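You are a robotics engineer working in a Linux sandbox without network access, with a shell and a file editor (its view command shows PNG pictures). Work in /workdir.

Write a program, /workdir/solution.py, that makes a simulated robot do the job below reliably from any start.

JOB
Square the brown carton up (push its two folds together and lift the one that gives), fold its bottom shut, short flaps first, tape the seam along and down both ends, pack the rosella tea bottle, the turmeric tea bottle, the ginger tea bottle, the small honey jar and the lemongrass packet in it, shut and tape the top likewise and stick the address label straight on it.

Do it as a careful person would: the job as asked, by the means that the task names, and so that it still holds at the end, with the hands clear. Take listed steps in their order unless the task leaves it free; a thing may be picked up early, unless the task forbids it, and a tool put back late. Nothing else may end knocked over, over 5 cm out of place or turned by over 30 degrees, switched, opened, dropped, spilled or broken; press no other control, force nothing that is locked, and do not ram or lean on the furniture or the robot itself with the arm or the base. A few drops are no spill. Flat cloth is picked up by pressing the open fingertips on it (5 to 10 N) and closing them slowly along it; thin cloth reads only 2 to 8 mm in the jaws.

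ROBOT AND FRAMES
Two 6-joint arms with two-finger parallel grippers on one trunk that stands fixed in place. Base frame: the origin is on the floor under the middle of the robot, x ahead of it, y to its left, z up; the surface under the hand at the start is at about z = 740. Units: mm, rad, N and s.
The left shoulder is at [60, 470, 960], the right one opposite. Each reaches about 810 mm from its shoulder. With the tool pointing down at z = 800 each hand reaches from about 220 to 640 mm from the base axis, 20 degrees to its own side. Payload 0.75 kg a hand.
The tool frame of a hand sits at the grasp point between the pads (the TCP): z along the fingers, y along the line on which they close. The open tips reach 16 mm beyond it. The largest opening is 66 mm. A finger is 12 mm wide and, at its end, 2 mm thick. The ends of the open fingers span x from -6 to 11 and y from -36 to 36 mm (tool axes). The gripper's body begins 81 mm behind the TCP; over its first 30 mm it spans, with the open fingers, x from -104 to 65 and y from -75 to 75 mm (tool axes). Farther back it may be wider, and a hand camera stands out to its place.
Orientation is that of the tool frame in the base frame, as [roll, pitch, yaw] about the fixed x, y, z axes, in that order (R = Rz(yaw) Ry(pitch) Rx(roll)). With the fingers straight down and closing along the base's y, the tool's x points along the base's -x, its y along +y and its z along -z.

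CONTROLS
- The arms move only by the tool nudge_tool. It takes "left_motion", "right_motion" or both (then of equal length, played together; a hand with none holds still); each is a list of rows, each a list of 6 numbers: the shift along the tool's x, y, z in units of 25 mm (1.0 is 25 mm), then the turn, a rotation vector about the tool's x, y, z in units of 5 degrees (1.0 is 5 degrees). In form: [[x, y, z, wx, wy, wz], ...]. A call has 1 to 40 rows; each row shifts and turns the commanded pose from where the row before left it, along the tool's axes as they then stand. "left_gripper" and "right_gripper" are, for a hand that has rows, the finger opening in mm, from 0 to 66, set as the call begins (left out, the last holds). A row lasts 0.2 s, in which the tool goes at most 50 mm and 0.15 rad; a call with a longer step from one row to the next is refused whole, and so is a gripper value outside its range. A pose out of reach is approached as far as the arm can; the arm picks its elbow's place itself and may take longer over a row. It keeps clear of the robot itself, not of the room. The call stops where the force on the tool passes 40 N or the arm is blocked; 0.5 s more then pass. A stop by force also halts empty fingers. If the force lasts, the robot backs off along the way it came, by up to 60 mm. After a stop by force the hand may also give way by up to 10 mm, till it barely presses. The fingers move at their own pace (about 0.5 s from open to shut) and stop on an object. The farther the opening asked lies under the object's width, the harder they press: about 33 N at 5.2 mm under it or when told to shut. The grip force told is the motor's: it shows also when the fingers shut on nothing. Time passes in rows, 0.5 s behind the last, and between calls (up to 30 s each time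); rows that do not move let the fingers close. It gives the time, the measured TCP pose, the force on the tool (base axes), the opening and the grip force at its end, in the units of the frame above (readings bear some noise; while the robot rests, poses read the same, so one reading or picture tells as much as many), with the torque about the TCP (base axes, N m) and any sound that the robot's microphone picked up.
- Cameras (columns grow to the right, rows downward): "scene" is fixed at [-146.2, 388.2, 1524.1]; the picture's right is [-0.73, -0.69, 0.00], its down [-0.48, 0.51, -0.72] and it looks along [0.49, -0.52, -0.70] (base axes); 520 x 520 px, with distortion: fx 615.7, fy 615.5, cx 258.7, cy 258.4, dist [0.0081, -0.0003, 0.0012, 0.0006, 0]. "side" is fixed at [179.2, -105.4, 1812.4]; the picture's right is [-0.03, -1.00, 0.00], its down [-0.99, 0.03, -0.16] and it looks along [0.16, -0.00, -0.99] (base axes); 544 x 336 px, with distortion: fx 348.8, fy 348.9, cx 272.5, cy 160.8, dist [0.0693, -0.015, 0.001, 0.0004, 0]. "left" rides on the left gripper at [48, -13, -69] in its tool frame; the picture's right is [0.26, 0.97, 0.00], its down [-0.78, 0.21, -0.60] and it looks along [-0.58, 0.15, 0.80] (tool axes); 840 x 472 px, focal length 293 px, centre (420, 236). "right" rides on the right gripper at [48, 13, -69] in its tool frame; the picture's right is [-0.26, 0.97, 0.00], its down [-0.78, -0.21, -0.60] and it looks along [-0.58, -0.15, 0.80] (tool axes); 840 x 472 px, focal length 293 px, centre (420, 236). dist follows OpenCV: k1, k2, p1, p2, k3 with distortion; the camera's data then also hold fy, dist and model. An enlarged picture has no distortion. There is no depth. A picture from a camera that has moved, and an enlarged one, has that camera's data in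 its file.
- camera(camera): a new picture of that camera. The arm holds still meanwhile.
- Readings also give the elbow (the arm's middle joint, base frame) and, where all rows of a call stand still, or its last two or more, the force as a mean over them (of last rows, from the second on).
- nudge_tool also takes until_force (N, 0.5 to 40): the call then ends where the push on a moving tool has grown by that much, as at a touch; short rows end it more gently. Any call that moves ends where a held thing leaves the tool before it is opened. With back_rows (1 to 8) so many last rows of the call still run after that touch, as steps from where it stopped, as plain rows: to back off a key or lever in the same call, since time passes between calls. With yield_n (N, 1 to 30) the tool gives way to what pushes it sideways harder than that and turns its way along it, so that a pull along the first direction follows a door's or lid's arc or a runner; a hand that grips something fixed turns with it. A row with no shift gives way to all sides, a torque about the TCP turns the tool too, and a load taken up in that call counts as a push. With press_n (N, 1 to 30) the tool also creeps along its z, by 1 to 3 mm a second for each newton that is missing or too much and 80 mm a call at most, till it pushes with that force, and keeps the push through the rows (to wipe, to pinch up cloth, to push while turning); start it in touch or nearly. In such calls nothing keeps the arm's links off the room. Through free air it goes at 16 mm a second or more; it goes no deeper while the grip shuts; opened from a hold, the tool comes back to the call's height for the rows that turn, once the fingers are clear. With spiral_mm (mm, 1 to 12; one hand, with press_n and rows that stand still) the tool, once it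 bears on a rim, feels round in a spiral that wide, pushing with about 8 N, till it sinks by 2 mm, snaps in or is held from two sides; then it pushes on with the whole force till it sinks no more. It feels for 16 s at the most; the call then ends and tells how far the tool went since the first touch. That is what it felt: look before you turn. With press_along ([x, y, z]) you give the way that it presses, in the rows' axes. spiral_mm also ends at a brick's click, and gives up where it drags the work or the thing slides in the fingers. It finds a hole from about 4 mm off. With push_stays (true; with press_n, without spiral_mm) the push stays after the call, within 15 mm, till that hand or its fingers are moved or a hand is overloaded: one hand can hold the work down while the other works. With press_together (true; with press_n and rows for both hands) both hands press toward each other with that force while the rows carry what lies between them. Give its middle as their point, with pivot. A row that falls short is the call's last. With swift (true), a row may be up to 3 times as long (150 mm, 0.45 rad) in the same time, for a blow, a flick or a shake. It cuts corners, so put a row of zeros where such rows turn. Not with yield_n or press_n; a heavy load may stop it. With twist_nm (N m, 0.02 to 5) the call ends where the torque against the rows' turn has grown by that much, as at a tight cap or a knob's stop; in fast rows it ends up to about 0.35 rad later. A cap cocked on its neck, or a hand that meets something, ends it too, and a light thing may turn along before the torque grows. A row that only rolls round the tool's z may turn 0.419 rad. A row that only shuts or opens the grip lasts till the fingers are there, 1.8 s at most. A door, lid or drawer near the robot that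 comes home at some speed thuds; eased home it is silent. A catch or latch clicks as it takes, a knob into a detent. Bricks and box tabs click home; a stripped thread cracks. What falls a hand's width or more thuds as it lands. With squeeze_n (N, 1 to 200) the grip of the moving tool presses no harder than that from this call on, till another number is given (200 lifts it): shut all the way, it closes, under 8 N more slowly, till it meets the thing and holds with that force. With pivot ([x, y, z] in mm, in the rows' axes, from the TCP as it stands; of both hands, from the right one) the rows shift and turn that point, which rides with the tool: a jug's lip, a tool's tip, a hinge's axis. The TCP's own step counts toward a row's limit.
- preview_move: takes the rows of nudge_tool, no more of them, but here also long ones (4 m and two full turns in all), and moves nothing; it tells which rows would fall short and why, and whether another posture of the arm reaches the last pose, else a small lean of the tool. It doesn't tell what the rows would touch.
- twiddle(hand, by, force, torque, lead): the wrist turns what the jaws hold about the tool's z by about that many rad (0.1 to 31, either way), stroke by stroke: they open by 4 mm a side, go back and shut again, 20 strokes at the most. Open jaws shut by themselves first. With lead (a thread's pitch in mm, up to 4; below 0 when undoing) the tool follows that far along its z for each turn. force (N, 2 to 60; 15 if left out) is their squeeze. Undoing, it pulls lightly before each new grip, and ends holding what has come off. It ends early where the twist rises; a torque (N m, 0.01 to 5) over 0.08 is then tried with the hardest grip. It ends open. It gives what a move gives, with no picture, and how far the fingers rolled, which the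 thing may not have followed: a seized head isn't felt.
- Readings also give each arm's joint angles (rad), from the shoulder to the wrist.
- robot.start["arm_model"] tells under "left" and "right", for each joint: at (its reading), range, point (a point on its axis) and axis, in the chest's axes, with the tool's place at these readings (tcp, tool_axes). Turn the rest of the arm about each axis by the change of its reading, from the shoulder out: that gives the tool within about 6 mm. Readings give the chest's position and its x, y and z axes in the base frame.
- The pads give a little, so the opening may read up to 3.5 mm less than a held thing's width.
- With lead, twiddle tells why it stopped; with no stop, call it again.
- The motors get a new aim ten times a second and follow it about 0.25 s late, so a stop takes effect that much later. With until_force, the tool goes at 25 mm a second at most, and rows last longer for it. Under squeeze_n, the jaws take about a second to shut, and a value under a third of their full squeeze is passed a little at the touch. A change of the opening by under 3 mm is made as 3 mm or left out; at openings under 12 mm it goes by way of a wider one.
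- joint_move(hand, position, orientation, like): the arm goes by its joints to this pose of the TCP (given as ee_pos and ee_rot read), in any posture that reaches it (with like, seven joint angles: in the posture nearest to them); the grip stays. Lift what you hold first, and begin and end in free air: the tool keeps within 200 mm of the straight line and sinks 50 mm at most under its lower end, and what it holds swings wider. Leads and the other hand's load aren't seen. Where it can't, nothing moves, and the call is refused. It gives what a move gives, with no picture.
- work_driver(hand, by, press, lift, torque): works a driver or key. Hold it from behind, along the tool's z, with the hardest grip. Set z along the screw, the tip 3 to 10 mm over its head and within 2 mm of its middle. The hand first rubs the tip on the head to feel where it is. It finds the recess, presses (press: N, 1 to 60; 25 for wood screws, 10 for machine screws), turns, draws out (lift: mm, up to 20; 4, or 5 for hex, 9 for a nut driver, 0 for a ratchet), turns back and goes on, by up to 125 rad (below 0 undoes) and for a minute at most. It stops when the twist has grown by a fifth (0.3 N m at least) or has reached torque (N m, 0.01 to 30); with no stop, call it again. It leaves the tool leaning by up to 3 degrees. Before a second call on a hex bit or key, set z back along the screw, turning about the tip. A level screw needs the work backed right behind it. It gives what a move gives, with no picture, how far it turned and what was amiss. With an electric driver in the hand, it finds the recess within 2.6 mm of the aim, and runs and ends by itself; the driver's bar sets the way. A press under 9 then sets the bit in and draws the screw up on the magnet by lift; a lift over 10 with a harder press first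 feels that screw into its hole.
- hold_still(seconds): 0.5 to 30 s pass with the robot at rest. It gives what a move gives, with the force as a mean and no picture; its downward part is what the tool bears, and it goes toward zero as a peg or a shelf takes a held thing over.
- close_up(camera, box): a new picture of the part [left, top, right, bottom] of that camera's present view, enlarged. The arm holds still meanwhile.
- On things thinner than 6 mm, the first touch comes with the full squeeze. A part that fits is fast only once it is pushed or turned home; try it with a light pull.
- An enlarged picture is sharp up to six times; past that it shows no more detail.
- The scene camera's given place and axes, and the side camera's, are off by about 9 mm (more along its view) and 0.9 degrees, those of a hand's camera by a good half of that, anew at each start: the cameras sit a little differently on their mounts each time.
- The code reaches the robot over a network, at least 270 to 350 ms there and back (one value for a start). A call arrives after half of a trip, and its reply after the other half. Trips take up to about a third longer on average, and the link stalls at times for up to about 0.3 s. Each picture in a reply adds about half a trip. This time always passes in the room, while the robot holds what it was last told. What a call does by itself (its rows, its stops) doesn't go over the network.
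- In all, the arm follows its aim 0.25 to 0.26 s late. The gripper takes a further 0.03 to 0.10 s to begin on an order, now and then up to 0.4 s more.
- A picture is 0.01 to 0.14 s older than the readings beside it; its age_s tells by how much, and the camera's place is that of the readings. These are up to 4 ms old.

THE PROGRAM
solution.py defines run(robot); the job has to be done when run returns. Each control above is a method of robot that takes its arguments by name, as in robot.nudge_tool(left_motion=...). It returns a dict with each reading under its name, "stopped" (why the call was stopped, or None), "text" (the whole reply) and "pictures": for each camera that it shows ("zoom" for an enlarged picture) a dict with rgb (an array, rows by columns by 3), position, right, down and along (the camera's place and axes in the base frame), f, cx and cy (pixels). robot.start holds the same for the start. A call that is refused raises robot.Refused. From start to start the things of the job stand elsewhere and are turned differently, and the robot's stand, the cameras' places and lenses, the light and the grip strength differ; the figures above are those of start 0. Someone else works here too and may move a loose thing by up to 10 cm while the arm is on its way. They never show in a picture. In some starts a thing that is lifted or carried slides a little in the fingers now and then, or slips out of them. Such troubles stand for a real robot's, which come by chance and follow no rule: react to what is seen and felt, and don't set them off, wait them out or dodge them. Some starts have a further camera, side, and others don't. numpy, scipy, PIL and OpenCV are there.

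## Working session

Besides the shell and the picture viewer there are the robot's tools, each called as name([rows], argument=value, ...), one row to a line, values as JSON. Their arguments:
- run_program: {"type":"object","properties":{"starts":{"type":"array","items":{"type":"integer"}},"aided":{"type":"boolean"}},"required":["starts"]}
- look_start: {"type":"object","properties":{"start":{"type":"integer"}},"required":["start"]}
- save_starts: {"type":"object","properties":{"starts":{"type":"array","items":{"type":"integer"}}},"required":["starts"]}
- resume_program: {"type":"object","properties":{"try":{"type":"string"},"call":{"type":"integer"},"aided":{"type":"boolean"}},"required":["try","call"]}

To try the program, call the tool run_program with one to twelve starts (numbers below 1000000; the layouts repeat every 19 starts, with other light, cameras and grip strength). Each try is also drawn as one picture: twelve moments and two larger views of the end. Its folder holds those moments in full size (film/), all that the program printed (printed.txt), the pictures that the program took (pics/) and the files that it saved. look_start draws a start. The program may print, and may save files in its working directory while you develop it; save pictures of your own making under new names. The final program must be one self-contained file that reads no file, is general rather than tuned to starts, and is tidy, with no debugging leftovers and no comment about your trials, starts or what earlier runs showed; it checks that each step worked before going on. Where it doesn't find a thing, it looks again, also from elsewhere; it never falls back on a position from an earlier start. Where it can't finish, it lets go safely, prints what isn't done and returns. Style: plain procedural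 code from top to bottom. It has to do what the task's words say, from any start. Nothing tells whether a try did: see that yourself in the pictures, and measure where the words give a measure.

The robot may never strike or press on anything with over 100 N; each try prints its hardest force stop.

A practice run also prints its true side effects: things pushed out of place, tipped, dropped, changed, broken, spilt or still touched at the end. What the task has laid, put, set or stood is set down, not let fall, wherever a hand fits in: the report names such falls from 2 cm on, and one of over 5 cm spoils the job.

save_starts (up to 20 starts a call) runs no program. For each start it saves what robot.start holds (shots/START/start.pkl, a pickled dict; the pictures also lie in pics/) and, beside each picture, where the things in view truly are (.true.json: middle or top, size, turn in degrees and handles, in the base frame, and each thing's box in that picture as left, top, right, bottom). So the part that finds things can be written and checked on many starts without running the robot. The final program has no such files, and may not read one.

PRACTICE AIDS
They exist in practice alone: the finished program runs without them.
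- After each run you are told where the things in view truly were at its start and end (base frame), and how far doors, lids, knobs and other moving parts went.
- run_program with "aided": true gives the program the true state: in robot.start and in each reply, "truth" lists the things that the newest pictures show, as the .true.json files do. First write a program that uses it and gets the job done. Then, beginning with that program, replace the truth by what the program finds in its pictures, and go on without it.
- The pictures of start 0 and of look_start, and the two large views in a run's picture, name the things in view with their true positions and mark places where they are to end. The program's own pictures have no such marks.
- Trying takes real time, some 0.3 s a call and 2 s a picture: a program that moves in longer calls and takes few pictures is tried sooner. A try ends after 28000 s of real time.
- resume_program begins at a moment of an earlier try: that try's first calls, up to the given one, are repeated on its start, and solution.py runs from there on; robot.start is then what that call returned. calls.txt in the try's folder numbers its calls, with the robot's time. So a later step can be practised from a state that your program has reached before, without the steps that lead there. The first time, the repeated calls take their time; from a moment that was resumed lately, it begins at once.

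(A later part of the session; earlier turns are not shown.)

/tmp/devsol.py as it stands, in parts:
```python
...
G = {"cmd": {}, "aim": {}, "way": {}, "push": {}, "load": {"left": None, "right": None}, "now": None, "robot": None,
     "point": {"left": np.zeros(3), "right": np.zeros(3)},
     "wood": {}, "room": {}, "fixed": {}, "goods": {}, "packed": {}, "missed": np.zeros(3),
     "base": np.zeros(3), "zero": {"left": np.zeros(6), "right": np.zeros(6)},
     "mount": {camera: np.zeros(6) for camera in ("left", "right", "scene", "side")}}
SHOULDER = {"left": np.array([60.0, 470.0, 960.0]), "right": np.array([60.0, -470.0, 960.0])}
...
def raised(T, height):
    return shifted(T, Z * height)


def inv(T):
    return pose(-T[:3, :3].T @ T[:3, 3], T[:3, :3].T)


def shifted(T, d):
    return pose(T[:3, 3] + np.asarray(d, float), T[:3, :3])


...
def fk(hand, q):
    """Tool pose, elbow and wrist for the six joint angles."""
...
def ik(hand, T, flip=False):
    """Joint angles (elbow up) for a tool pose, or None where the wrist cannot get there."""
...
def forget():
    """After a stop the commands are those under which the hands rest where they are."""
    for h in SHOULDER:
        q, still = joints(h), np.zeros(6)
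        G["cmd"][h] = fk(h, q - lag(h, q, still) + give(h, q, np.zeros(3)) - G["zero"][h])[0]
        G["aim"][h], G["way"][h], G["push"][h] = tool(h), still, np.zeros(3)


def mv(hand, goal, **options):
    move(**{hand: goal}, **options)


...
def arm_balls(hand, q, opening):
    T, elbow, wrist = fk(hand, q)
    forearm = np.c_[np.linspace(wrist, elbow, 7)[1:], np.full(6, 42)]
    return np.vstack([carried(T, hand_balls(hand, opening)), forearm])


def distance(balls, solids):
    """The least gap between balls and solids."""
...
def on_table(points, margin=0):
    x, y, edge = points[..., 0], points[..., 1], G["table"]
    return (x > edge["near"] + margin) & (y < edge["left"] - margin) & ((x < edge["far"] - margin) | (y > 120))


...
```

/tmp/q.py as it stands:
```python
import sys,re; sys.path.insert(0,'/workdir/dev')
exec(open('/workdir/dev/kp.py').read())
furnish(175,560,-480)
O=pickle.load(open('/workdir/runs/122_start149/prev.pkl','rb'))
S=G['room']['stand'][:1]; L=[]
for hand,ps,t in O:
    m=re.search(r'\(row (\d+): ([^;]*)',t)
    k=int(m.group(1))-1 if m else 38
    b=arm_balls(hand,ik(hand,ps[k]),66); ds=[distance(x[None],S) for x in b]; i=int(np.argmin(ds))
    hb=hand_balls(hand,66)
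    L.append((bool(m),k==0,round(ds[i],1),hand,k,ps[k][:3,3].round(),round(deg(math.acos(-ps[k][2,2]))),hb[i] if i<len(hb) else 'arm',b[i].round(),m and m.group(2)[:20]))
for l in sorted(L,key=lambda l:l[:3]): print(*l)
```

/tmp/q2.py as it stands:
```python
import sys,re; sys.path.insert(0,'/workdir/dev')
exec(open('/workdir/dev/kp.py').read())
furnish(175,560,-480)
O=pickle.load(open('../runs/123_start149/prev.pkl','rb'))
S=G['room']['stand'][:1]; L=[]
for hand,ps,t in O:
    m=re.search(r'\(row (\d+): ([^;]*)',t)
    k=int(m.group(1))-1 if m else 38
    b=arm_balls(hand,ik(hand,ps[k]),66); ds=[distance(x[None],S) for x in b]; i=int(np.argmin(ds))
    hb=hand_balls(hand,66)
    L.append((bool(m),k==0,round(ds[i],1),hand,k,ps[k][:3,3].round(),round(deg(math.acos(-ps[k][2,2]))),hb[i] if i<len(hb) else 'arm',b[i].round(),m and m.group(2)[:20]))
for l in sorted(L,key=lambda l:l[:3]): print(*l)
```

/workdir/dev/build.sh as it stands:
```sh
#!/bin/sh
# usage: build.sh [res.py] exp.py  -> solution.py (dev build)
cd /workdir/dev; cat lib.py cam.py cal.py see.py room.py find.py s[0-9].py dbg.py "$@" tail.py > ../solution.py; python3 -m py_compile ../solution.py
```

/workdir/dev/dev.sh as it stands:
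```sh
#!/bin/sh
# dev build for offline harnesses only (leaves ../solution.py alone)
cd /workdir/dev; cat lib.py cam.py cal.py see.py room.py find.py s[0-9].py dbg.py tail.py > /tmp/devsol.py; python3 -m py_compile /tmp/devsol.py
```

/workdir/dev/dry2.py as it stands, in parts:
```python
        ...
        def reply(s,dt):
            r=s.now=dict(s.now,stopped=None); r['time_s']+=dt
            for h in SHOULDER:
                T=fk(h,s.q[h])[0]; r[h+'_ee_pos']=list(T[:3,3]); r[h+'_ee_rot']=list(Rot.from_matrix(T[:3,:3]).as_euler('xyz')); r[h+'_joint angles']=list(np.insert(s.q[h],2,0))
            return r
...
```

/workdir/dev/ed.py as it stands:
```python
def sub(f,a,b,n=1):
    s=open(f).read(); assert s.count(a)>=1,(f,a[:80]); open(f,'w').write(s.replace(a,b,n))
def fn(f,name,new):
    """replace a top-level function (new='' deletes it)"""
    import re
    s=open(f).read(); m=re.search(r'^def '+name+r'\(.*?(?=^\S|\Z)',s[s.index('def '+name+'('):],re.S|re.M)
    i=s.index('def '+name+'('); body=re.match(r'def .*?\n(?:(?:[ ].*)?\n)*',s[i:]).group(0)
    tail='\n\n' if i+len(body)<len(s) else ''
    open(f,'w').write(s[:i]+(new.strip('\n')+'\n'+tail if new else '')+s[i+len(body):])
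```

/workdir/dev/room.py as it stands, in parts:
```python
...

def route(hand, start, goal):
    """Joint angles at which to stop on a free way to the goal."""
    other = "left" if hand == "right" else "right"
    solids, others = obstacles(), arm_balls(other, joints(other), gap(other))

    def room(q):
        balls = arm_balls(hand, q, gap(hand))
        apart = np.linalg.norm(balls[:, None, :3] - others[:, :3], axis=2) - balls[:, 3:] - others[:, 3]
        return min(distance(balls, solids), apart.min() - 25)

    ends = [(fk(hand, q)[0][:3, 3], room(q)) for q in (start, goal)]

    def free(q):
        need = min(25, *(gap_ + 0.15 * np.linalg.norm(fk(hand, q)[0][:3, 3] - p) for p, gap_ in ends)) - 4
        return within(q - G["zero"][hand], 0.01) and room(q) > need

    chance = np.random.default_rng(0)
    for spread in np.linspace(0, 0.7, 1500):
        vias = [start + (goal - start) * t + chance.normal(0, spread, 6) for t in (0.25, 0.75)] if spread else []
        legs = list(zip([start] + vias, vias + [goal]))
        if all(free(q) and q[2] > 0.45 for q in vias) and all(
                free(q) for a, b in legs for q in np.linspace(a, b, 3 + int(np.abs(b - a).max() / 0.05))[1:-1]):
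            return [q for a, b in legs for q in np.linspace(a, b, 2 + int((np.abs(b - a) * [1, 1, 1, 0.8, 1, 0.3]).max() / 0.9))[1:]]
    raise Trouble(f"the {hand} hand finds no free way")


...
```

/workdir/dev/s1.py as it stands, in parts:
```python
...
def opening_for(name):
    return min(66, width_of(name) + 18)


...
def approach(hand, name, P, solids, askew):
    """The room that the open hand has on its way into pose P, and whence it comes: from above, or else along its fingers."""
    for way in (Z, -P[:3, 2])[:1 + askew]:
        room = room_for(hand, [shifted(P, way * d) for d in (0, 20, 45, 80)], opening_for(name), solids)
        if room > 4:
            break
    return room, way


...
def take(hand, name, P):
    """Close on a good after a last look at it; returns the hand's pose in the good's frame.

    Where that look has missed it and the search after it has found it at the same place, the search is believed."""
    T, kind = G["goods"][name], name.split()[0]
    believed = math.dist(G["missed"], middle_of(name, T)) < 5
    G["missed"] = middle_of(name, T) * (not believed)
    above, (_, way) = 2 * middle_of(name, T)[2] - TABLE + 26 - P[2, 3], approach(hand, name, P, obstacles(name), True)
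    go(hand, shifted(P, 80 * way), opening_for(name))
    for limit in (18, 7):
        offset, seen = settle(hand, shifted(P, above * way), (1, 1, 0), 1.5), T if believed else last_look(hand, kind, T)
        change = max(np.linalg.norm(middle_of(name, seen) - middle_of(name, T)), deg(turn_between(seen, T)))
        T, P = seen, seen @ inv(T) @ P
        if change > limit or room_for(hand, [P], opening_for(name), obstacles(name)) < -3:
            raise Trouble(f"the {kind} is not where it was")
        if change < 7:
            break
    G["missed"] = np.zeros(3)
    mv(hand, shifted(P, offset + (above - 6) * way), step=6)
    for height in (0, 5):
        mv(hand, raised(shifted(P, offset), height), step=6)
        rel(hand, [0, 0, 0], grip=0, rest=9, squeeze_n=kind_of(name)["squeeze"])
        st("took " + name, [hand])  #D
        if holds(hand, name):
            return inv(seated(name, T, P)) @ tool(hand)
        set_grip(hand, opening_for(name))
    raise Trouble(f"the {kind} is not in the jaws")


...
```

resume_program(try="121_start149", call=1)

```text
start 149: the program ran to its end; ended at 26 s after 58 calls; force stops 0; side effects: none; picture: runs/123_start149/film.png
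truly, at the start (base frame, mm): brown carton middle [379.0, -233.0, 742.0], turned -87.0 degrees; rosella tea bottle middle [364.0, 205.0, 795.0], turned -175.0 degrees; brown carton inside top [319.0, -237.0, 818.0], turned -87.0 degrees; turmeric tea bottle middle [313.0, 37.0, 795.0], turned -179.0 degrees; ginger tea bottle middle [467.0, 120.0, 795.0], turned 148.0 degrees; small honey jar middle [272.0, 233.0, 772.0], turned 99.0 degrees; lemongrass packet middle [268.0, 146.0, 770.0], turned 6.0 degrees; address label middle [525.0, -35.0, 815.0], turned -81.0 degrees; label feeder middle [551.0, -31.0, 777.0], turned -81.0 degrees; brown carton left bottom flap middle [277.0, -204.0, 748.0], turned to 0.0 degrees (shut 90.0, open 0.0); brown carton left wall middle [377.0, -198.0, 748.0], turned to 2.0 degrees (shut 90.0, open 0.0); brown carton front bottom flap middle [275.0, -239.0, 742.0], turned to 0.0 degrees (shut 90.0, open 0.0); brown carton left top flap middle [477.0, -193.0, 748.0], turned to 0.0 degrees (shut 90.0, open 0.0); brown carton back bottom flap middle [284.0, -389.0, 751.0], turned to 0.0 degrees (shut 90.0, open 0.0); brown carton front top flap middle [483.0, -228.0, 742.0], turned to 0.0 degrees (shut 90.0, open 0.0); brown carton back wall middle [387.0, -383.0, 751.0], turned to 178.0 degrees (shut 90.0, open 0.0)
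truly, at the end (base frame, mm): brown carton middle [379.0, -233.0, 742.0], turned -87.0 degrees; rosella tea bottle middle [364.0, 205.0, 795.0], turned -175.0 degrees; brown carton inside top [319.0, -237.0, 818.0], turned -87.0 degrees; turmeric tea bottle middle [313.0, 37.0, 795.0], turned -179.0 degrees; ginger tea bottle middle [467.0, 120.0, 795.0], turned 148.0 degrees; small honey jar middle [272.0, 233.0, 772.0], turned 99.0 degrees; lemongrass packet middle [268.0, 146.0, 770.0], turned 6.0 degrees; address label middle [525.0, -35.0, 815.0], turned -81.0 degrees; brown carton left bottom flap middle [277.0, -204.0, 748.0], turned to 0.0 degrees (shut 90.0, open 0.0); brown carton left wall middle [377.0, -198.0, 748.0], turned to 2.0 degrees (shut 90.0, open 0.0); brown carton front bottom flap middle [275.0, -239.0, 742.0], turned to 0.0 degrees (shut 90.0, open 0.0); brown carton left top flap middle [477.0, -193.0, 748.0], turned to 0.0 degrees (shut 90.0, open 0.0); brown carton back bottom flap middle [284.0, -389.0, 751.0], turned to 0.0 degrees (shut 90.0, open 0.0); brown carton front top flap middle [483.0, -228.0, 742.0], turned to 0.0 degrees (shut 90.0, open 0.0); brown carton back wall middle [387.0, -383.0, 751.0], turned to 178.0 degrees (shut 90.0, open 0.0); label feeder middle [551.0, -31.0, 777.0], turned -81.0 degrees
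truly, parts that move: brown carton left bottom flap turns from 90 (shut) to 0 (open) degrees: 0 at the start, 0 to 0 on the way, 0 at the end; brown carton left wall turns from 90 (shut) to 0 (open) degrees: 2 at the start, 2 to 2 on the way, 2 at the end; brown carton front bottom flap turns from 90 (shut) to 0 (open) degrees: 0 at the start, 0 to 0 on the way, 0 at the end; brown carton left top flap turns from 90 (shut) to 0 (open) degrees: 0 at the start, 0 to 0 on the way, 0 at the end; brown carton back bottom flap turns from 90 (shut) to 0 (open) degrees: 0 at the start, 0 to 0 on the way, 0 at the end; brown carton front top flap turns from 90 (shut) to 0 (open) degrees: 0 at the start, 0 to 0 on the way, 0 at the end; brown carton back wall turns from 90 (shut) to 0 (open) degrees: 178 at the start, 178 to 178 on the way, 178 at the end
right hand would fall short: row 23, 24, 25, 26, 27, 28, 29, 30, 31, 32, 33, 34, 35, 36, 37, 38, 39 (row 23: the arm would meet the robot's body; short by 5.0 mm and 0.0 rad; no clear posture reaches the last pose from here)
left hand would fall short: row 21, 22, 23, 24, 25, 26, 27, 28, 29, 30, 31, 32, 33, 34, 35, 36, 37, 38, 39 (row 21: the arm would meet the robot's body; short by 7.0 mm and 0.0 rad; no clear posture reaches the last pose from here)
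every row is in reach
left hand would fall short: row 24, 25, 26, 27, 28, 29, 30, 31, 32, 33, 34, 35, 36, 37, 38, 39 (row 24: the arm would meet the robot's body; short by 3.0 mm and 0.0 rad; no clear posture reaches the last pose from here)
```

```bash
cd /workdir/dev; cp bak121/solution_final.py ../solution.py; d=$(ls -d ../runs/*_start149 | tail -1); echo $d; for o in 30 66; do echo opening $o; sed "s#/workdir/runs/122_start149#$d#; s/,66)/,$o)/g" /tmp/q.py > /tmp/q2.py; python3 /tmp/q2.py | awk '{printf "%s:%s ",substr($1,1,1),$3}'; echo; done; cat dry2.py | head -120
```

```text
../runs/123_start149
opening 30
F:-1.2 F:3.8 F:4.2 F:6.3 T:-14.0 T:-9.4 T:-8.0 T:-8.0 T:-7.6 T:-6.4 T:-6.4 T:-5.5 T:-5.2 T:-4.8 T:-4.7 T:-4.6 T:-4.4 T:-4.3 T:-4.2 T:-4.0 T:-3.8 T:-3.7 T:-3.7 T:-3.6 T:-3.4 T:-3.4 T:-3.3 T:-3.0 T:-2.8 T:-2.8 T:-2.7 T:-2.6 T:-2.3 T:-2.1 T:-2.1 T:-1.9 T:-1.8 T:-1.8 T:-1.7 T:-1.6 T:-1.5 T:-1.5 T:-1.4 T:-0.6 T:-0.5 T:-0.2 T:-0.1 T:-0.0 T:-0.0 T:0.3 T:1.1 T:1.3 T:1.5 T:1.9 T:2.1 T:2.3 
opening 66
F:-3.9 F:-1.4 F:-0.8 F:4.1 T:-15.6 T:-14.0 T:-13.1 T:-12.6 T:-11.9 T:-11.8 T:-10.1 T:-10.1 T:-10.0 T:-9.9 T:-9.4 T:-8.7 T:-8.6 T:-8.5 T:-8.5 T:-8.2 T:-8.1 T:-7.8 T:-7.8 T:-7.6 T:-7.5 T:-7.5 T:-7.5 T:-7.5 T:-7.5 T:-7.1 T:-7.1 T:-7.1 T:-7.1 T:-7.0 T:-7.0 T:-6.4 T:-6.4 T:-6.1 T:-5.9 T:-5.6 T:-5.4 T:-5.1 T:-5.0 T:-5.0 T:-5.0 T:-4.8 T:-4.7 T:-4.7 T:-4.3 T:-4.2 T:-4.1 T:-4.1 T:-3.7 T:-3.0 T:-2.1 T:-1.8 
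#!/usr/bin/env python3
"""dry2.py layouts...: kinematic dry run of ../solution.py, finders replaced by the truth"""
import sys,pickle,os,time,numpy as np
sys.path.insert(0,'/workdir/dev')
from lay import things
os.makedirs('/tmp/dry'+sys.argv[1],exist_ok=True); os.chdir('/tmp/dry'+sys.argv[1])
NEAR={1:280,7:240,10:260,11:230,13:270}
def one(s):
    M={}; exec(compile(open(''+os.environ.get('SOL','/workdir/solution.py')+'').read(),'solution.py','exec'),M); globals().update({k:v for k,v in M.items() if k not in('things','os','time','sys')})
    d=things(s); s0=pickle.load(open(f'/workdir/shots/{s}/start.pkl','rb'))
    class R:
        class Refused(Exception): pass
        def __init__(s):
            s.now={k:v for k,v in s0.items() if k!='pictures'}; s.start=dict(s.now)
            s.T={h:pose(s.now[h+'_ee_pos'],Rot.from_euler('xyz',s.now[h+'_ee_rot']).as_matrix()) for h in SHOULDER}
            s.q={h:np.delete(np.array(s.now[h+'_joint angles']),2) for h in SHOULDER}
        def reply(s,dt):
            r=s.now=dict(s.now,stopped=None); r['time_s']+=dt
            for h in SHOULDER:
                T=fk(h,s.q[h])[0]; r[h+'_ee_pos']=list(T[:3,3]); r[h+'_ee_rot']=list(Rot.from_matrix(T[:3,:3]).as_euler('xyz')); r[h+'_joint angles']=list(np.insert(s.q[h],2,0))
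            return r
        def nudge_tool(s,**k):
            for h in SHOULDER:
                for row in k.get(h+'_motion',[]):
                    n=len(k[h+'_motion']); row=np.array(row)
                    if np.linalg.norm(row[:3])>2 or np.linalg.norm(row[3:])*rad(5)>0.15: note('DRY: row too long',row)
                    s.T[h]=s.T[h]@pose(row[:3]*25,Rot.from_rotvec(row[3:]*rad(5)).as_matrix())
                    q=follow(h,[s.T[h]],s.q[h],0)
                    if q is None: note('DRY: unreachable',h,s.T[h][:3,3].round())
                    else: s.q[h]=q[0]
                if h+'_gripper' in k:
                    g=k[h+'_gripper']
                    if g==0 and k.get('squeeze_n',200) in (7.5,22,200) and 'held' in s.__dict__ and s.held: g=s.held; s.held=None
                    elif g==0 and s.now[h+'_finger_gap'] not in (66,) and k.get('squeeze_n') in (3,6,12,200): g=min(s.now[h+'_finger_gap'],3) if k['squeeze_n']!=3 else s.now[h+'_finger_gap']
                    s.now[h+'_finger_gap']=g
            return s.reply(1+0.2*n)
        def joint_move(s,hand,position,orientation,like):
            s.T[hand]=pose(position,Rot.from_euler('xyz',orientation).as_matrix()); s.q[hand]=np.delete(like,2); return s.reply(3)
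        def hold_still(s,seconds): return s.reply(seconds)
    r=R()
    M['lag']=lambda *a:np.zeros(6); M['give']=lambda *a:np.zeros(6)
    def calibrate():
        near=NEAR.get(s,185); G['table']={'near':near,'left':420,'far':max(600,d['address label']['centre'][0]+110)}; furnish(near,G['table']['far'],{13:-660,11:-670,16:-535,18:-535,2:-540,9:-565,10:-570,14:-390,15:-380,17:-425,8:-425}.get(s,-490)); G['room']['unknown']=[]; rest(); return []
    M['calibrate']=calibrate; M['views_of']=lambda *a,**k:[]; M['picture']=lambda *a,**k:{}; M['close_view']=lambda *a,**k:{}; M['keep']=lambda *a:0
    M['fit_frame']=M['audit_goods']=M['audit_carton']=M['cs']=M['st']=lambda *a,**k:0
    M['chart']=lambda views,c,p:np.zeros(p.shape[:2],np.float32); M['refined']=lambda v,T,*a,**k:(T,0.9)
    def fr(t,dy=0): return pose([*t['centre'][:2],TABLE],Rz(rad(t['yaw']+dy)))
    def places(values,points,shapes,yaws=(0,),number=1,allowed=1):
        c=shapes[0][0]
        if c==(0,-75): return [(1,G['flat'] if 'flat' in G else fr(d.get('brown carton',{'centre':[460 if s==1 else 420,-150 if s==1 else -250],'yaw':-90}),90))]
        if c==(36,8.5): return [(1,fr(d.get('blue tape gun',{'centre':[NEAR.get(s,185)+200,-490],'yaw':10})))]
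        return [(1,fr(d['address label'],90))]
    M['places']=places
    def find_goods(views):
        for kind in GOODS:
            for n,t in zip([n for n,T in G['goods'].items() if n.startswith(kind) and T is None],[t for k,t in d.items() if k.endswith(kind)]): stand_good(n,fr(t))
        return G['goods']
    def last_look(hand,kind,T): r.held=GOODS[kind]['widths'][attitude_of(T)]; return T
    M['find_goods']=find_goods; M['last_look']=last_look
    def spots_of(*a): return []
    M['spots_of']=spots_of; M['fit_carton']=lambda *a:0.5
    if os.path.exists('/workdir/dev/dryx.py'): exec(open('/workdir/dev/dryx.py').read(),dict(globals(),M=M,r=r,d=d,s=s))
    t=time.time(); M['run'](r); print('##',s,'cpu %.0f'%(time.time()-t)); print(''.join(l for l in open('log.txt') if not l.startswith(('flat ','gun ','label ','bottle [','jar [','packet [','last look'))).replace('  ',' '),end='')
for s in map(int,sys.argv[1:]): one(s)
```

```bash
cd /workdir/dev; cat > /tmp/e.py <<'E'
import sys; sys.path.insert(0,'/workdir/dev')
from ed import *
sub('room.py','''def route(hand, start, goal):''','''def guarded(hand, T):
    """Where the robot, which goes by its readings, takes its stand to be while the hand is near a pose; it will not move in there."""
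    q, (frame, half, _) = ik(hand, T), G["room"]["stand"][0]
    return [] if q is None else [(frame @ shifted(fk(hand, q - G["zero"][hand])[0], -G["base"]) @ inv(T), half, 1)]


def route(hand, start, goal):''')
sub('s1.py','''for d in (0, 20, 45, 80)], opening_for(name), solids)''','''for d in (0, 20, 45, 80)], opening_for(name), solids + guarded(hand, P))''')
sub('s1.py','''    G["missed"] = np.zeros(3)
    mv(hand, shifted(P, offset + (above - 6) * way), step=6)
    for height in (0, 5):
        mv(hand, raised(shifted(P, offset), height), step=6)
''','''    mv(hand, shifted(P, offset + (above - 6) * way), step=6)
    for height in (0, 5):
        mv(hand, raised(shifted(P, offset), height), step=6)
        G["missed"] = np.zeros(3)
''')
E
python3 /tmp/e.py; ./dev.sh; grep -h "calibrated" ../runs/1[01]*/log.txt | cut -c1-220 | sort -u | tail -30; ls -d ../runs/*/kept.pkl | tail -12; grep -n "GOODS = " -A12 find.py | cut -c1-220; cat dryx.py; ls /tmp/*.py | head -50
```

```text
calibrated 14334 -5.0 {'left': array([-1.1,  0.1, -1. ,  0.2,  3.7, -2.7]), 'right': array([ 2.1, -0.3, -0.6, -3.6, -1.2,  5.9])}
calibrated 17981 0.75 {'left': array([-0.4, -0.2,  0.3,  1.4, -1.3,  0. ]), 'right': array([ 0.7,  0.1, -0.1, -2.4, -0.7,  4.2])}
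calibrated 24565 -0.75 {'left': array([ 0. , -0. , -0.1,  1.1,  0. , -1.4]), 'right': array([-0.1,  0.1, -0.3, -0.8,  1.8,  0.9])}
calibrated 27831 -1.5 {'left': array([-0.6,  0.2,  0.1,  0.9,  0.1, -2.6]), 'right': array([ 1. ,  0.3, -0.1, -2.2, -0.6,  0.5])}
../runs/107_start115/kept.pkl
../runs/108_start115/kept.pkl
../runs/110_start131/kept.pkl
../runs/111_start131/kept.pkl
../runs/112_start131/kept.pkl
../runs/113_start131/kept.pkl
../runs/114_start131/kept.pkl
../runs/115_start131/kept.pkl
../runs/116_start131/kept.pkl
../runs/117_start131/kept.pkl
../runs/119_start136/kept.pkl
../runs/120_start131/kept.pkl
4:GOODS = {
5-    "jar": {"colour": "gold", "half": (0, 0), "radius": 25, "height": 64, "widths": (49, 50), "depth": 6, "squeeze": 22,
6-            "top": drum((0, 0), 23, (53, 63)), "body": [drum((0, 0), 25, (1, 46))]},
7-    "packet": {"colour": "green", "half": (40, 22.5), "radius": 0, "height": 60, "widths": (45, 45, 60), "depth": 6, "squeeze": 7.5,
8-               "top": block((-40, 40), (-22.5, 22.5), (0, 60)), "body": []},
9-    "bottle": {"colour": "white", "half": (0, 0), "radius": 20, "height": 111, "widths": (30, 39), "depth": 4, "squeeze": 22,
10-               "top": drum((0, 0), 15.2, (95, 110.5)), "body": [drum((0, 0), 19.5, (1, 78))]},
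11-}
12-SLOTS = [block(xs, (-41.2, -36.8), (11.5,)) for xs in ((67, 139), (-139, -67))]
13-GUN = [drum((36, 8.5), 54, (-23, 24.5)), drum((36, 8.5), 36, (26, 26.5)), drum((141.5, -50.5), 12, (-26, 26)), block((-153, -24), (-28, -6), (-14, 14))]
14-GUN_PLATE = np.array([(x, y, -29.0) for x, y in ((-40, -32), (-40, 22), (66, 22), (143, -47), (137, -55))])
15-# Height of its middle, pitch and roll in each way that the gun can rest, other than on its plate.
16-GUN_RESTS = [(27, -3.3, 180), (29, 0, 180), (45.5, -6.7, 90), (49.5, -18.7, -90), (77, 26, -90), (87, 49.5, -90)]
for k in ('audit_gun','spy','audit_held','audit_packed','audit_label','audit_roller'): M[k]=lambda *a:0
M['KEPT'].append({})
M['fit']=lambda v,m,spans,*a,**k:(np.zeros(len(spans)),np.float32(0.6))
_g=M['grip_gun']
def gg(turn): r.held=22; _g(turn)
M['grip_gun']=gg
_p=M['places']
def pl(values,points,shapes,*a,**k):
    if shapes[0][0]==(-88,-17): return [(1,G['gun'])]
    if shapes[0][0]==(36,8.5) and 'gun' in G: return [(1,shifted(G['gun'],[0,0,-29]))]
    return _p(values,points,shapes,*a,**k)
M['places']=pl
_r=M['roll']
M['roll']=lambda *a,**k:(_r(*a,**k),'rip snap')[1]
M['tape_shares']=lambda v:[1,1,1] if G['step']!=5 else [0,0,0]
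def sp(views,kind,xs,ys,n,floor=None,_s=M['spots_of']):
    if floor is not None: return [(1,pose([np.mean(xs),np.mean(ys),TABLE],G['packed']['packet'][:3,:3] if kind=='packet' else np.eye(3)))]
    return _s(views,kind,xs,ys,n)
M['spots_of']=sp
M['views_of']=lambda *a,**k:[{}]
M['note']=lambda *a,_n=M['note']: None if a and str(a[0]) in('roll','gauge','held','handle','inside','==','peak','plan','standing room','berth','pack') else _n(*a)
M['label_offset']=lambda v,s: pose([0,0,0])
/tmp/devsol.py
/tmp/devsol_new.py
/tmp/devsol_old.py
/tmp/df.py
/tmp/e.py
/tmp/edit1.py
/tmp/final.py
/tmp/m1.py
/tmp/m2.py
/tmp/m3.py
/tmp/m4.py
/tmp/m5.py
/tmp/m6.py
/tmp/mcg2.py
/tmp/mcg_old.py
/tmp/mont.py
/tmp/oldsol.py
/tmp/p.py
/tmp/p1.py
/tmp/p2.py
/tmp/p3.py
/tmp/p4.py
/tmp/p5.py
/tmp/q.py
/tmp/q2.py
/tmp/s4_069.py
/tmp/s4_before3.py
/tmp/t.py
/tmp/t1.py
/tmp/t2.py
/tmp/t3.py
/tmp/t4.py
/tmp/t5.py
/tmp/t6.py
/tmp/v.py
/tmp/w.py
```

```bash
cd /workdir/dev; ls; sed -n '/^STEPS/,$p' s6.py
```

```text
bak103
bak109
bak118
bak121
bak80
bak81
bak82
bak83
bak86
bak93
build.sh
cal.py
cal0.py
cal10.pkl
cal14.pkl
cal19.pkl
cal5.pkl
cals.py
cam.py
chk.py
common.py
dbg.py
dev.sh
drift.py
dry.py
dry2.py
dryx.py
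e0.py
e1.py
e10.py
e11.py
e12.py
e13.py
e14.py
e15.py
e16.py
e17.py
e18.py
e19.py
e2.py
e20.py
e21.py
e22.py
e23.py
e24.py
e25.py
e26.py
e27.py
e28.py
e29.py
e3.py
e30.py
e31.py
e32.py
e33.py
e34.py
e35.py
e36.py
e37.py
e38.py
e39.py
e4.py
e40.py
e41.py
e42.py
e43.py
e44.py
e46.py
e47.py
e5.py
e6.py
e60.py
e61.py
e62.py
e63.py
e64.py
e65.py
e66.py
e67.py
e7.py
e8.py
e9.py
e_prev.py
ed.py
final.py
find.py
fit.py
fit2.py
fit3.py
fit4.py
fit5.py
fit6.py
fl.py
gun.py
ids.py
kp.py
lay.py
lb.py
lf.py
lg
lib.py
lib_old.py
lj
log
mc.py
mcg.py
mcs
mkcal.py
mkid.py
mkres.py
mont.py
off.py
ov.py
pc.py
pk.py
plat.py
rc.py
rec.py
res.py
res113.py
res115.py
res131.py
room.py
rv.py
s1.py
s2.py
s3.py
s4.py
s5.py
s6.py
see.py
slides.py
smoke.py
sq.py
st.py
t1.py
t10.py
t11.py
t12.py
t13.py
t14.py
t15.py
t16.py
t17.py
t18.py
t19.py
t2.py
t20.py
t21.py
t22.py
t23.py
t24.py
t25.py
t26.py
t27.py
t28.py
t3.py
t30.py
t31.py
t32.py
t33.py
t34.py
t35.py
t36.py
t4.py
t5.py
t6.py
t7.py
t8.py
t9.py
tail.py
tf.py
tg.py
tl.py
tn.py
top.py
tour.pkl
tour.py
up.py
ver.py
vis0.py
STEPS = [("finding the things", survey), ("squaring the carton up", square_up), ("standing it up", stand_up),
         ("folding the bottom", fold_flaps), ("taping the bottom", tape_seam), ("turning it over", turn_over), ("packing", pack),
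         ("folding the top", fold_flaps), ("taping the top", tape_seam), ("sticking the label on", stick_label)]


def run(robot):
    begin(robot)
    for i, (name, step) in enumerate(STEPS):
        if i < G.get("step", 0) or i > G.get("until", 99): continue  #D
        G["step"] = i; note("==", i, name, G["n"], round(G["now"]["time_s"]))  #D
        try:
            step()
        except Exception as why:
            note("FAILED", why, G.get("why")); raise  #D
            print(f"Stopped because {why}. Not done: {', '.join(name for name, _ in STEPS[i:])}.")
            return let_go()
    print("The carton is packed, taped and labelled.")
```

```bash
cd /workdir/dev; cat mc.py; ls mcs | head -50 | tr '\n' ' '
```

```text
#!/usr/bin/env python3
"""mc.py step seeds layouts..: planning-level Monte Carlo of moved / slipped goods (step 6 = pack, 1 = square up)"""
import sys,copy,re
step=int(sys.argv[1]); a,b=map(int,sys.argv[2].split('-')); sys.argv=sys.argv[:1]+sys.argv[3:]
src=open('/workdir/dev/dry2.py').read(); import os; os.environ['SOL']='/tmp/devsol.py'
i=src.index("    t=time.time(); M['run'](r)"); j=src.index("for s in map(int")
def trials(M,r,s):
    import time,numpy as np
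    f=f'/tmp/snap_{step}_{s}.pkl'
    if not os.path.exists(f):
        G['until']=step-1; M['run'](r); pickle.dump(({k:v for k,v in G.items() if k!='robot'},r.__dict__),open(f,'wb'))
    snap=pickle.load(open(f,'rb'))
    fg,ll,tk,nt=M['find_goods'],M['last_look'],M['take'],type(r).nudge_tool
    E={}
    def landing(name,T,lo,hi,k,turn=180):
        rng=E['rng']; solids=obstacles(name,'table','flat')
        for _ in range(500):
            a,dd=rng.uniform(0,6.283),rng.uniform(lo,hi); p=middle_of(name,T)+[dd*np.cos(a),dd*np.sin(a),0]
            S=pose([*p[:2],TABLE],Rz(rng.uniform(0,6.283)))@attitudes(name)[k] if k!=attitude_of(T) else nudged(T,[dd*np.cos(a),dd*np.sin(a),rng.uniform(-turn,turn)])
            bl=carried(S,good_balls(name))
            if on_table(p,25) and distance(bl,solids)>1 and ('flat' not in G['room'] or distance(bl*[1,1,0,1]+[0,0,745,0],G['room']['flat'])>0): return S
        return T
    def rel_(name,T):
        p=middle_of(name,T); return f"{name} att{attitude_of(T)} ({p[0]:.0f},{p[1]:.0f})"+(" B(%.0f,%.0f)"%tuple(at(inv(G['carton']['B']),p)[:2]) if 'carton' in G else '')
    def take(hand,name,P):
        E['k']+=1; rng=E['rng']; T=G['goods'][name]
        if E['k']==E['move']:
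            E['pend'][name]=S=landing(name,T,45,100,attitude_of(T),15); E['log'].append('MOVE '+rel_(name,S)); go(hand,raised(P,80),opening_for(name)); raise Trouble('moved')
        D=tk(hand,name,P)
        if E['k'] in E['slips']:
            k=int(rng.random()<0.6)*rng.integers(1,len(attitudes(name)))
            E['pend'][name]=S=landing(name,T,0,80 if k else 20,k,40); E['log'].append('SLIP '+hand[0]+' '+rel_(name,S)); E['slip']=hand
        return D
    def nudge(s_,**k):
        if E.get('slip'):
            s_.now[E.pop('slip')+'_finger_gap']=0; return dict(s_.reply(1),stopped='left the tool')
        return nt(s_,**k)
    def find_goods(v):
        for n,T in E['pend'].items(): stand_good(n,T)
        E['pend'].clear(); return fg(v)
    def nn(*w):
        t=' '.join(map(str,w))
        if t.startswith(('TROUBLE','DRY')) and 'moved' not in t and 'left the tool' not in t: E['log'].append(t[:60])
        if t.startswith(('transfer','ASKEW','pack')): E['all'].append(t); E['log'].append(t) if b-a==1 else 0
    M['take']=take; type(r).nudge_tool=nudge; M['find_goods']=find_goods; M['note']=nn; M['call']=M['_call']
    for seed in range(a,b):
        G.clear(); G.update(copy.deepcopy(snap[0]),robot=r,missed=np.zeros(3)); r.__dict__.update(copy.deepcopy(snap[1]))
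        rng=np.random.default_rng(seed*100+s); top=10 if step==6 else 3
        E.clear(); E.update(rng=rng,k=0,pend={},log=[],all=[],move=rng.integers(1,top),slips=set(rng.integers(1,top+1,2)))
        t=time.time()
        try: STEPS[step][1](); STEPS[2][1]() if step==1 else 0; out='ok'
        except Trouble as e: out='FAIL '+str(e)
        except Exception as e:
            import traceback; out='CRASH '+traceback.format_exc()[-600:]
        lg=[k for k,_ in __import__('itertools').groupby(E['log'])]
        print(s,seed,out,'takes',E['k'],'askew',E['all'].count('ASKEW'),'cpu %.0f'%(time.time()-t),('\n   ' if b-a==1 else ' | ').join(lg if b-a==1 else lg[:7]) if out!='ok' or b-a==1 or E['k']>24 else '',flush=True)
        if out!='ok': pickle.dump({k:v for k,v in G.items() if k not in('robot','now','last')},open(f'/tmp/mc_{step}_{s}_{seed}.pkl','wb'))
exec(src[:i]+"    trials(M,r,s)\n"+src[j:])
mcs 
```

```bash
cd /workdir/dev; cat dev.sh; python3 - <<'E'
s=open('mc.py').read()
s=s.replace("os.environ['SOL']='/tmp/devsol.py'","os.environ.setdefault('SOL','/tmp/devsol.py')")
s=s.replace("if on_table(p,25) and","if p[0]<245 and on_table(p,30) and")
s=s.replace("        return nt(s_,**k)\n","""        old=copy.deepcopy((s_.q,s_.T)); out=nt(s_,**k)
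        for h in SHOULDER:
            if h+'_motion' in k and np.abs(old[0][h]-s_.q[h]).max()>1e-3 and distance(arm_balls(h,s_.q[h],s_.now[h+'_finger_gap']),G['room']['stand'][:1])<1.5:
                s_.q,s_.T=old; return dict(s_.reply(1),stopped='out of reach '+h+' '+'<'.join(f.name for f in __import__('traceback').extract_stack()[-6:-3]))
        return out
""")
s=s.replace("        rng=np.random.default_rng(seed*100+s); top","        G['zero']={h:np.radians([-1.2*(seed%3+1)/1.5,0,0,0,0,0]) for h in SHOULDER}; forget()\n        rng=np.random.default_rng(seed*100+s); top")
s=s.replace("move=rng.integers(1,top),slips=set(rng.integers(1,top+1,2))","move=[2,4,4,6][seed%4],slips=set()")
s=s.replace("E['log'].append(t[:60])","E['log'].append(t[:110])").replace("or E['k']>24 else","or E['k']>24 or 'reach' in str(lg) else")
open('mcn.py','w').write(s)
E
chmod +x mcn.py; (cd bak121; ls; cat lib.py cam.py cal.py see.py room.py find.py s[0-9].py ../dbg.py ../tail.py > /tmp/devsol_old.py); ls /tmp/snap_6*; (SOL=/tmp/devsol_old.py timeout 170 ./mcn.py 6 0-12 16 > /tmp/o.txt 2>&1 & timeout 170 ./mcn.py 6 0-12 16 > /tmp/n.txt 2>&1; wait); cut -c1-330 /tmp/o.txt | head -20; echo; cut -c1-330 /tmp/n.txt | head -20
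```

```text
#!/bin/sh
# dev build for offline harnesses only (leaves ../solution.py alone)
cd /workdir/dev; cat lib.py cam.py cal.py see.py room.py find.py s[0-9].py dbg.py tail.py > /tmp/devsol.py; python3 -m py_compile /tmp/devsol.py
cal.py
cam.py
dbg.py
find.py
lib.py
room.py
s1.py
s2.py
s3.py
s4.py
s5.py
s6.py
see.py
solution_final.py
/tmp/snap_6_0.pkl
/tmp/snap_6_1.pkl
/tmp/snap_6_10.pkl
/tmp/snap_6_11.pkl
/tmp/snap_6_12.pkl
/tmp/snap_6_13.pkl
/tmp/snap_6_14.pkl
/tmp/snap_6_15.pkl
/tmp/snap_6_16.pkl
/tmp/snap_6_17.pkl
/tmp/snap_6_18.pkl
/tmp/snap_6_2.pkl
/tmp/snap_6_3.pkl
/tmp/snap_6_4.pkl
/tmp/snap_6_5.pkl
/tmp/snap_6_6.pkl
/tmp/snap_6_7.pkl
/tmp/snap_6_8.pkl
/tmp/snap_6_9.pkl
16 0 ok takes 12 askew 0 cpu 14 
16 1 FAIL the goods cannot all be packed takes 25 askew 0 cpu 17 MOVE packet att0 (235,47) B(147,189) | TROUBLE a move was stopped (out of reach left take<take<mv)
16 2 FAIL the goods cannot all be packed takes 25 askew 0 cpu 17 MOVE packet att0 (239,10) B(114,171) | TROUBLE a move was stopped (out of reach left take<take<mv)
16 3 ok takes 11 askew 0 cpu 9 
16 4 FAIL the goods cannot all be packed takes 25 askew 0 cpu 27 MOVE jar att0 (225,85) B(178,212) | TROUBLE a move was stopped (out of reach left take<take<mv)
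16 5 FAIL the goods cannot all be packed takes 25 askew 21 cpu 19 MOVE packet att0 (224,89) B(182,215) | TROUBLE a move was stopped (out of reach left take<take<mv)
16 6 ok takes 12 askew 0 cpu 9 
16 7 ok takes 11 askew 0 cpu 9 
16 8 FAIL the goods cannot all be packed takes 25 askew 0 cpu 27 MOVE jar att0 (222,55) B(149,204) | TROUBLE a move was stopped (out of reach left take<take<mv)
16 9 ok takes 13 askew 1 cpu 10 
16 10 ok takes 13 askew 1 cpu 10 

16 0 ok takes 12 askew 0 cpu 12 
16 1 ok takes 13 askew 1 cpu 10 
16 2 ok takes 13 askew 1 cpu 15 
16 3 ok takes 11 askew 0 cpu 9 
16 4 ok takes 12 askew 0 cpu 11 
16 5 FAIL the goods cannot all be packed takes 7 askew 0 cpu 44 MOVE packet att0 (224,119) B(210,226) | TROUBLE no way is free for the packet
16 6 ok takes 13 askew 1 cpu 11 
16 7 ok takes 11 askew 0 cpu 9 
16 8 ok takes 12 askew 0 cpu 9 
16 9 ok takes 13 askew 1 cpu 10 
```

```bash
cd /workdir/dev; (SOL=/tmp/devsol.py nohup ./dry2.py 0 1 2 3 4 5 6 7 8 9 > /tmp/dryA.txt 2>&1 &) ; (SOL=/tmp/devsol.py nohup ./dry2.py 10 11 12 13 14 15 16 17 18 > /tmp/dryB.txt 2>&1 &); cat > e68.py <<'E'
_begin = begin
def begin(robot):
    _begin(robot); G["until"] = 6
E
./build.sh e68.py
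```

```text
(no output)
```

resume_program(try="121_start149", call=1)

```text
start 149: the program ran to its end; ended at 2956 s after 1587 calls; force stops 1, the hardest at 48 N; side effects: none; picture: runs/124_start149/film.png
truly, at the start (base frame, mm): brown carton middle [379.0, -233.0, 742.0], turned -87.0 degrees; rosella tea bottle middle [364.0, 205.0, 795.0], turned -175.0 degrees; brown carton inside top [319.0, -237.0, 818.0], turned -87.0 degrees; turmeric tea bottle middle [313.0, 37.0, 795.0], turned -179.0 degrees; ginger tea bottle middle [467.0, 120.0, 795.0], turned 148.0 degrees; small honey jar middle [272.0, 233.0, 772.0], turned 99.0 degrees; lemongrass packet middle [268.0, 146.0, 770.0], turned 6.0 degrees; address label middle [525.0, -35.0, 815.0], turned -81.0 degrees; label feeder middle [551.0, -31.0, 777.0], turned -81.0 degrees; brown carton left bottom flap middle [277.0, -204.0, 748.0], turned to 0.0 degrees (shut 90.0, open 0.0); brown carton left wall middle [377.0, -198.0, 748.0], turned to 2.0 degrees (shut 90.0, open 0.0); brown carton front bottom flap middle [275.0, -239.0, 742.0], turned to 0.0 degrees (shut 90.0, open 0.0); brown carton left top flap middle [477.0, -193.0, 748.0], turned to 0.0 degrees (shut 90.0, open 0.0); brown carton back bottom flap middle [284.0, -389.0, 751.0], turned to 0.0 degrees (shut 90.0, open 0.0); brown carton front top flap middle [483.0, -228.0, 742.0], turned to 0.0 degrees (shut 90.0, open 0.0); brown carton back wall middle [387.0, -383.0, 751.0], turned to 178.0 degrees (shut 90.0, open 0.0)
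truly, at the end (base frame, mm): brown carton middle [324.0, -233.0, 807.0], turned 158.0 degrees; rosella tea bottle middle [260.0, 181.0, 795.0], turned -174.0 degrees; brown carton inside top [354.0, -162.0, 748.0], turned 158.0 degrees; turmeric tea bottle middle [257.0, 337.0, 796.0], turned -161.0 degrees; ginger tea bottle middle [259.0, 76.0, 795.0], turned 155.0 degrees; small honey jar middle [385.0, -148.0, 779.0], turned 144.0 degrees; lemongrass packet middle [731.0, 189.0, 762.0], turned -139.0 degrees; address label middle [525.0, -35.0, 815.0], turned -81.0 degrees; brown carton front top flap middle [316.0, -253.0, 904.0], turned to -34.6 degrees (shut 90.0, open 0.0); brown carton left top flap middle [453.0, -203.0, 907.0], turned to 1.1 degrees (shut 90.0, open 0.0); blue tape gun middle [451.0, -594.0, 769.0], turned 33.0 degrees; brown carton left wall middle [454.0, -203.0, 807.0], turned to 87.4 degrees (shut 90.0, open 0.0); brown carton right top flap middle [247.0, -119.0, 907.0], turned to 0.0 degrees (shut 90.0, open 0.0); brown carton back top flap middle [385.0, -67.0, 903.0], turned to -37.8 degrees (shut 90.0, open 0.0); brown carton front bottom flap middle [339.0, -198.0, 742.0], turned to 90.3 degrees (shut 90.0, open 0.0); brown carton left bottom flap middle [418.0, -190.0, 746.0], turned to 90.0 degrees (shut 90.0, open 0.0)
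truly, parts that move: brown carton left bottom flap turns from 90 (shut) to 0 (open) degrees: 0 at the start, 0 to 165.4 on the way, 90 at the end; brown carton left wall turns from 90 (shut) to 0 (open) degrees: 2 at the start, 2 to 135 on the way, 87.4 at the end; brown carton front bottom flap turns from 90 (shut) to 0 (open) degrees: 0 at the start, -2.6 to 90.5 on the way, 90.3 at the end; brown carton left top flap turns from 90 (shut) to 0 (open) degrees: 0 at the start, 0 to 1.2 on the way, 1.1 at the end; brown carton back bottom flap turns from 90 (shut) to 0 (open) degrees: 0 at the start, -7.5 to 90.5 on the way, 90.3 at the end; brown carton front top flap turns from 90 (shut) to 0 (open) degrees: 0 at the start, -71 to 1.4 on the way, -34.6 at the end; brown carton back wall turns from 90 (shut) to 0 (open) degrees: 178 at the start, 45 to 178 on the way, 92.6 at the end; brown carton back top flap turns from 90 (shut) to 0 (open) degrees: 0 at the start, -76.8 to 1.9 on the way, -37.8 at the end
```

```bash
cd /workdir/dev; cp bak121/solution_final.py ../solution.py; d=$(ls -d ../runs/*_start149 | tail -1); grep -E "^(calibrated|transfer|pack|TROUB|FAIL|ASKEW|==|last look|inside|spots)" $d/log.txt | cut -c1-200 | tail -70; cat /tmp/dryA.txt /tmp/dryB.txt > /tmp/dryNew.txt; grep -c "^##" /tmp/dryNew.txt; grep -E "TROUB|FAIL|CRASH|DRY|Trace" /tmp/dryNew.txt | head; diff <(grep -E "^transfer|^pack" /tmp/dryOld.txt) <(grep -E "^transfer|^pack" /tmp/dryNew.txt) | head -40
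```

```text
inside jar 0.65 [ 25.  -24.2]
ASKEW
transfer left packet 0 (640,256,60) -> 0 (275,355,60) lift 30 lean 12
last look packet 0.6 [ 2.1 -1.5] 0.7
TROUBLE the packet slipped from the jaws
inside jar 0.64 [ 24.5 -24.8]
ASKEW
transfer left packet 0 (650,253,60) -> 0 (275,355,60) lift 30 lean 12
last look packet 0.6 [ 1.1 -2.4] 0.3
TROUBLE the packet is not in the jaws
inside jar 0.65 [ 24.7 -24.3]
ASKEW
transfer left packet 0 (651,251,61) -> 0 (275,355,61) lift 30 lean 12
last look packet 0.59 [ 1.6 -1.4] 1.6
TROUBLE the packet is not in the jaws
inside jar 0.65 [ 24.5 -24.5]
ASKEW
transfer left packet 0 (680,236,60) -> 0 (275,355,60) lift 135 lean 41
last look packet 0.61 [ -6.1 -11.8] 0.1
last look packet 0.63 [ -9.8 -17. ] 0.7
TROUBLE the packet is not where it was
inside jar 0.64 [ 24.6 -23.9]
ASKEW
transfer left packet 0 (679,236,59) -> 0 (275,355,59) lift 30 lean 23
TROUBLE the packet is not in the jaws
inside jar 0.63 [ 24.7 -24.4]
ASKEW
transfer left packet 0 (694,226,50) -> 0 (275,355,50) lift 135 lean 41
last look packet 0.61 [-17.3 -20.7] 2.3
TROUBLE the packet is not where it was
inside jar 0.65 [ 24.1 -24.9]
ASKEW
transfer left packet 0 (693,228,53) -> 0 (275,355,53) lift 135 lean 41
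TROUBLE the packet is not in the jaws
inside jar 0.65 [ 24.9 -24.3]
transfer left bottle 1 0 (466,122,-0) -> 0 (260,75,-0) lift 135 lean 0
last look bottle 0.83 [ 2.1 -0.9] 0.0
transfer left bottle 3 0 (381,120,-0) -> 0 (260,345,-0) lift 135 lean 0
last look bottle 0.84 [ 1.6 -0.9] 0.0
transfer left bottle 1 0 (363,206,-0) -> 0 (260,240,-0) lift 30 lean 0
last look bottle 0.83 [ 1.7 -0.4] 0.0
transfer left bottle 2 0 (272,88,-0) -> 0 (260,75,-0) lift 30 lean 0
last look bottle 0.81 [ 1.8 -1. ] 0.0
transfer left bottle 1 0 (248,229,-0) -> 0 (260,180,-0) lift 30 lean 0
last look bottle 0.82 [ 1.4 -0.3] 0.0
transfer left bottle 3 1 (258,318,86) -> 0 (275,315,150) lift 30 lean 35
last look bottle 0.52 [ 0.1 -0.6] 0.2
TROUBLE the bottle is not in the jaws
transfer left bottle 3 1 (256,314,87) -> 0 (275,315,150) lift 30 lean 35
last look bottle 0.51 [-0.4 -0.7] 0.4
TROUBLE the bottle is not in the jaws
transfer left bottle 1 0 (257,180,-0) -> 0 (260,180,-0) lift 30 lean 0
last look bottle 0.82 [ 1.9 -1.3] 0.0
transfer left bottle 1 0 (259,181,-0) -> 0 (260,180,-0) lift 30 lean 0
last look bottle 0.81 [ 1.7 -1.6] 0.0
transfer left bottle 1 0 (258,181,-0) -> 0 (260,180,-0) lift 30 lean 0
last look bottle 0.82 [ 2.  -1.7] 0.0
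transfer left bottle 1 0 (259,182,-0) -> 0 (260,180,-0) lift 30 lean 0
last look bottle 0.82 [ 1.4 -1.4] 0.0
transfer left bottle 1 0 (261,180,-0) -> 0 (260,180,-0) lift 30 lean 0
last look bottle 0.82 [ 1.9 -1.3] 0.0
transfer left bottle 1 0 (260,181,-0) -> 0 (260,180,-0) lift 30 lean 0
last look bottle 0.82 [ 1.8 -1.3] 0.0
transfer left bottle 1 0 (258,180,-0) -> 0 (260,180,-0) lift 30 lean 0
last look bottle 0.82 [ 1.7 -0.7] 0.0
transfer left bottle 1 0 (262,181,-0) -> 0 (260,180,-0) lift 30 lean 0
last look bottle 0.82 [ 1.9 -0.2] 0.0
transfer left bottle 1 0 (258,180,-0) -> 0 (260,180,-0) lift 30 lean 0
last look bottle 0.82 [ 1.8 -1. ] 0.0
FAILED the goods cannot be stood aside None
19
```

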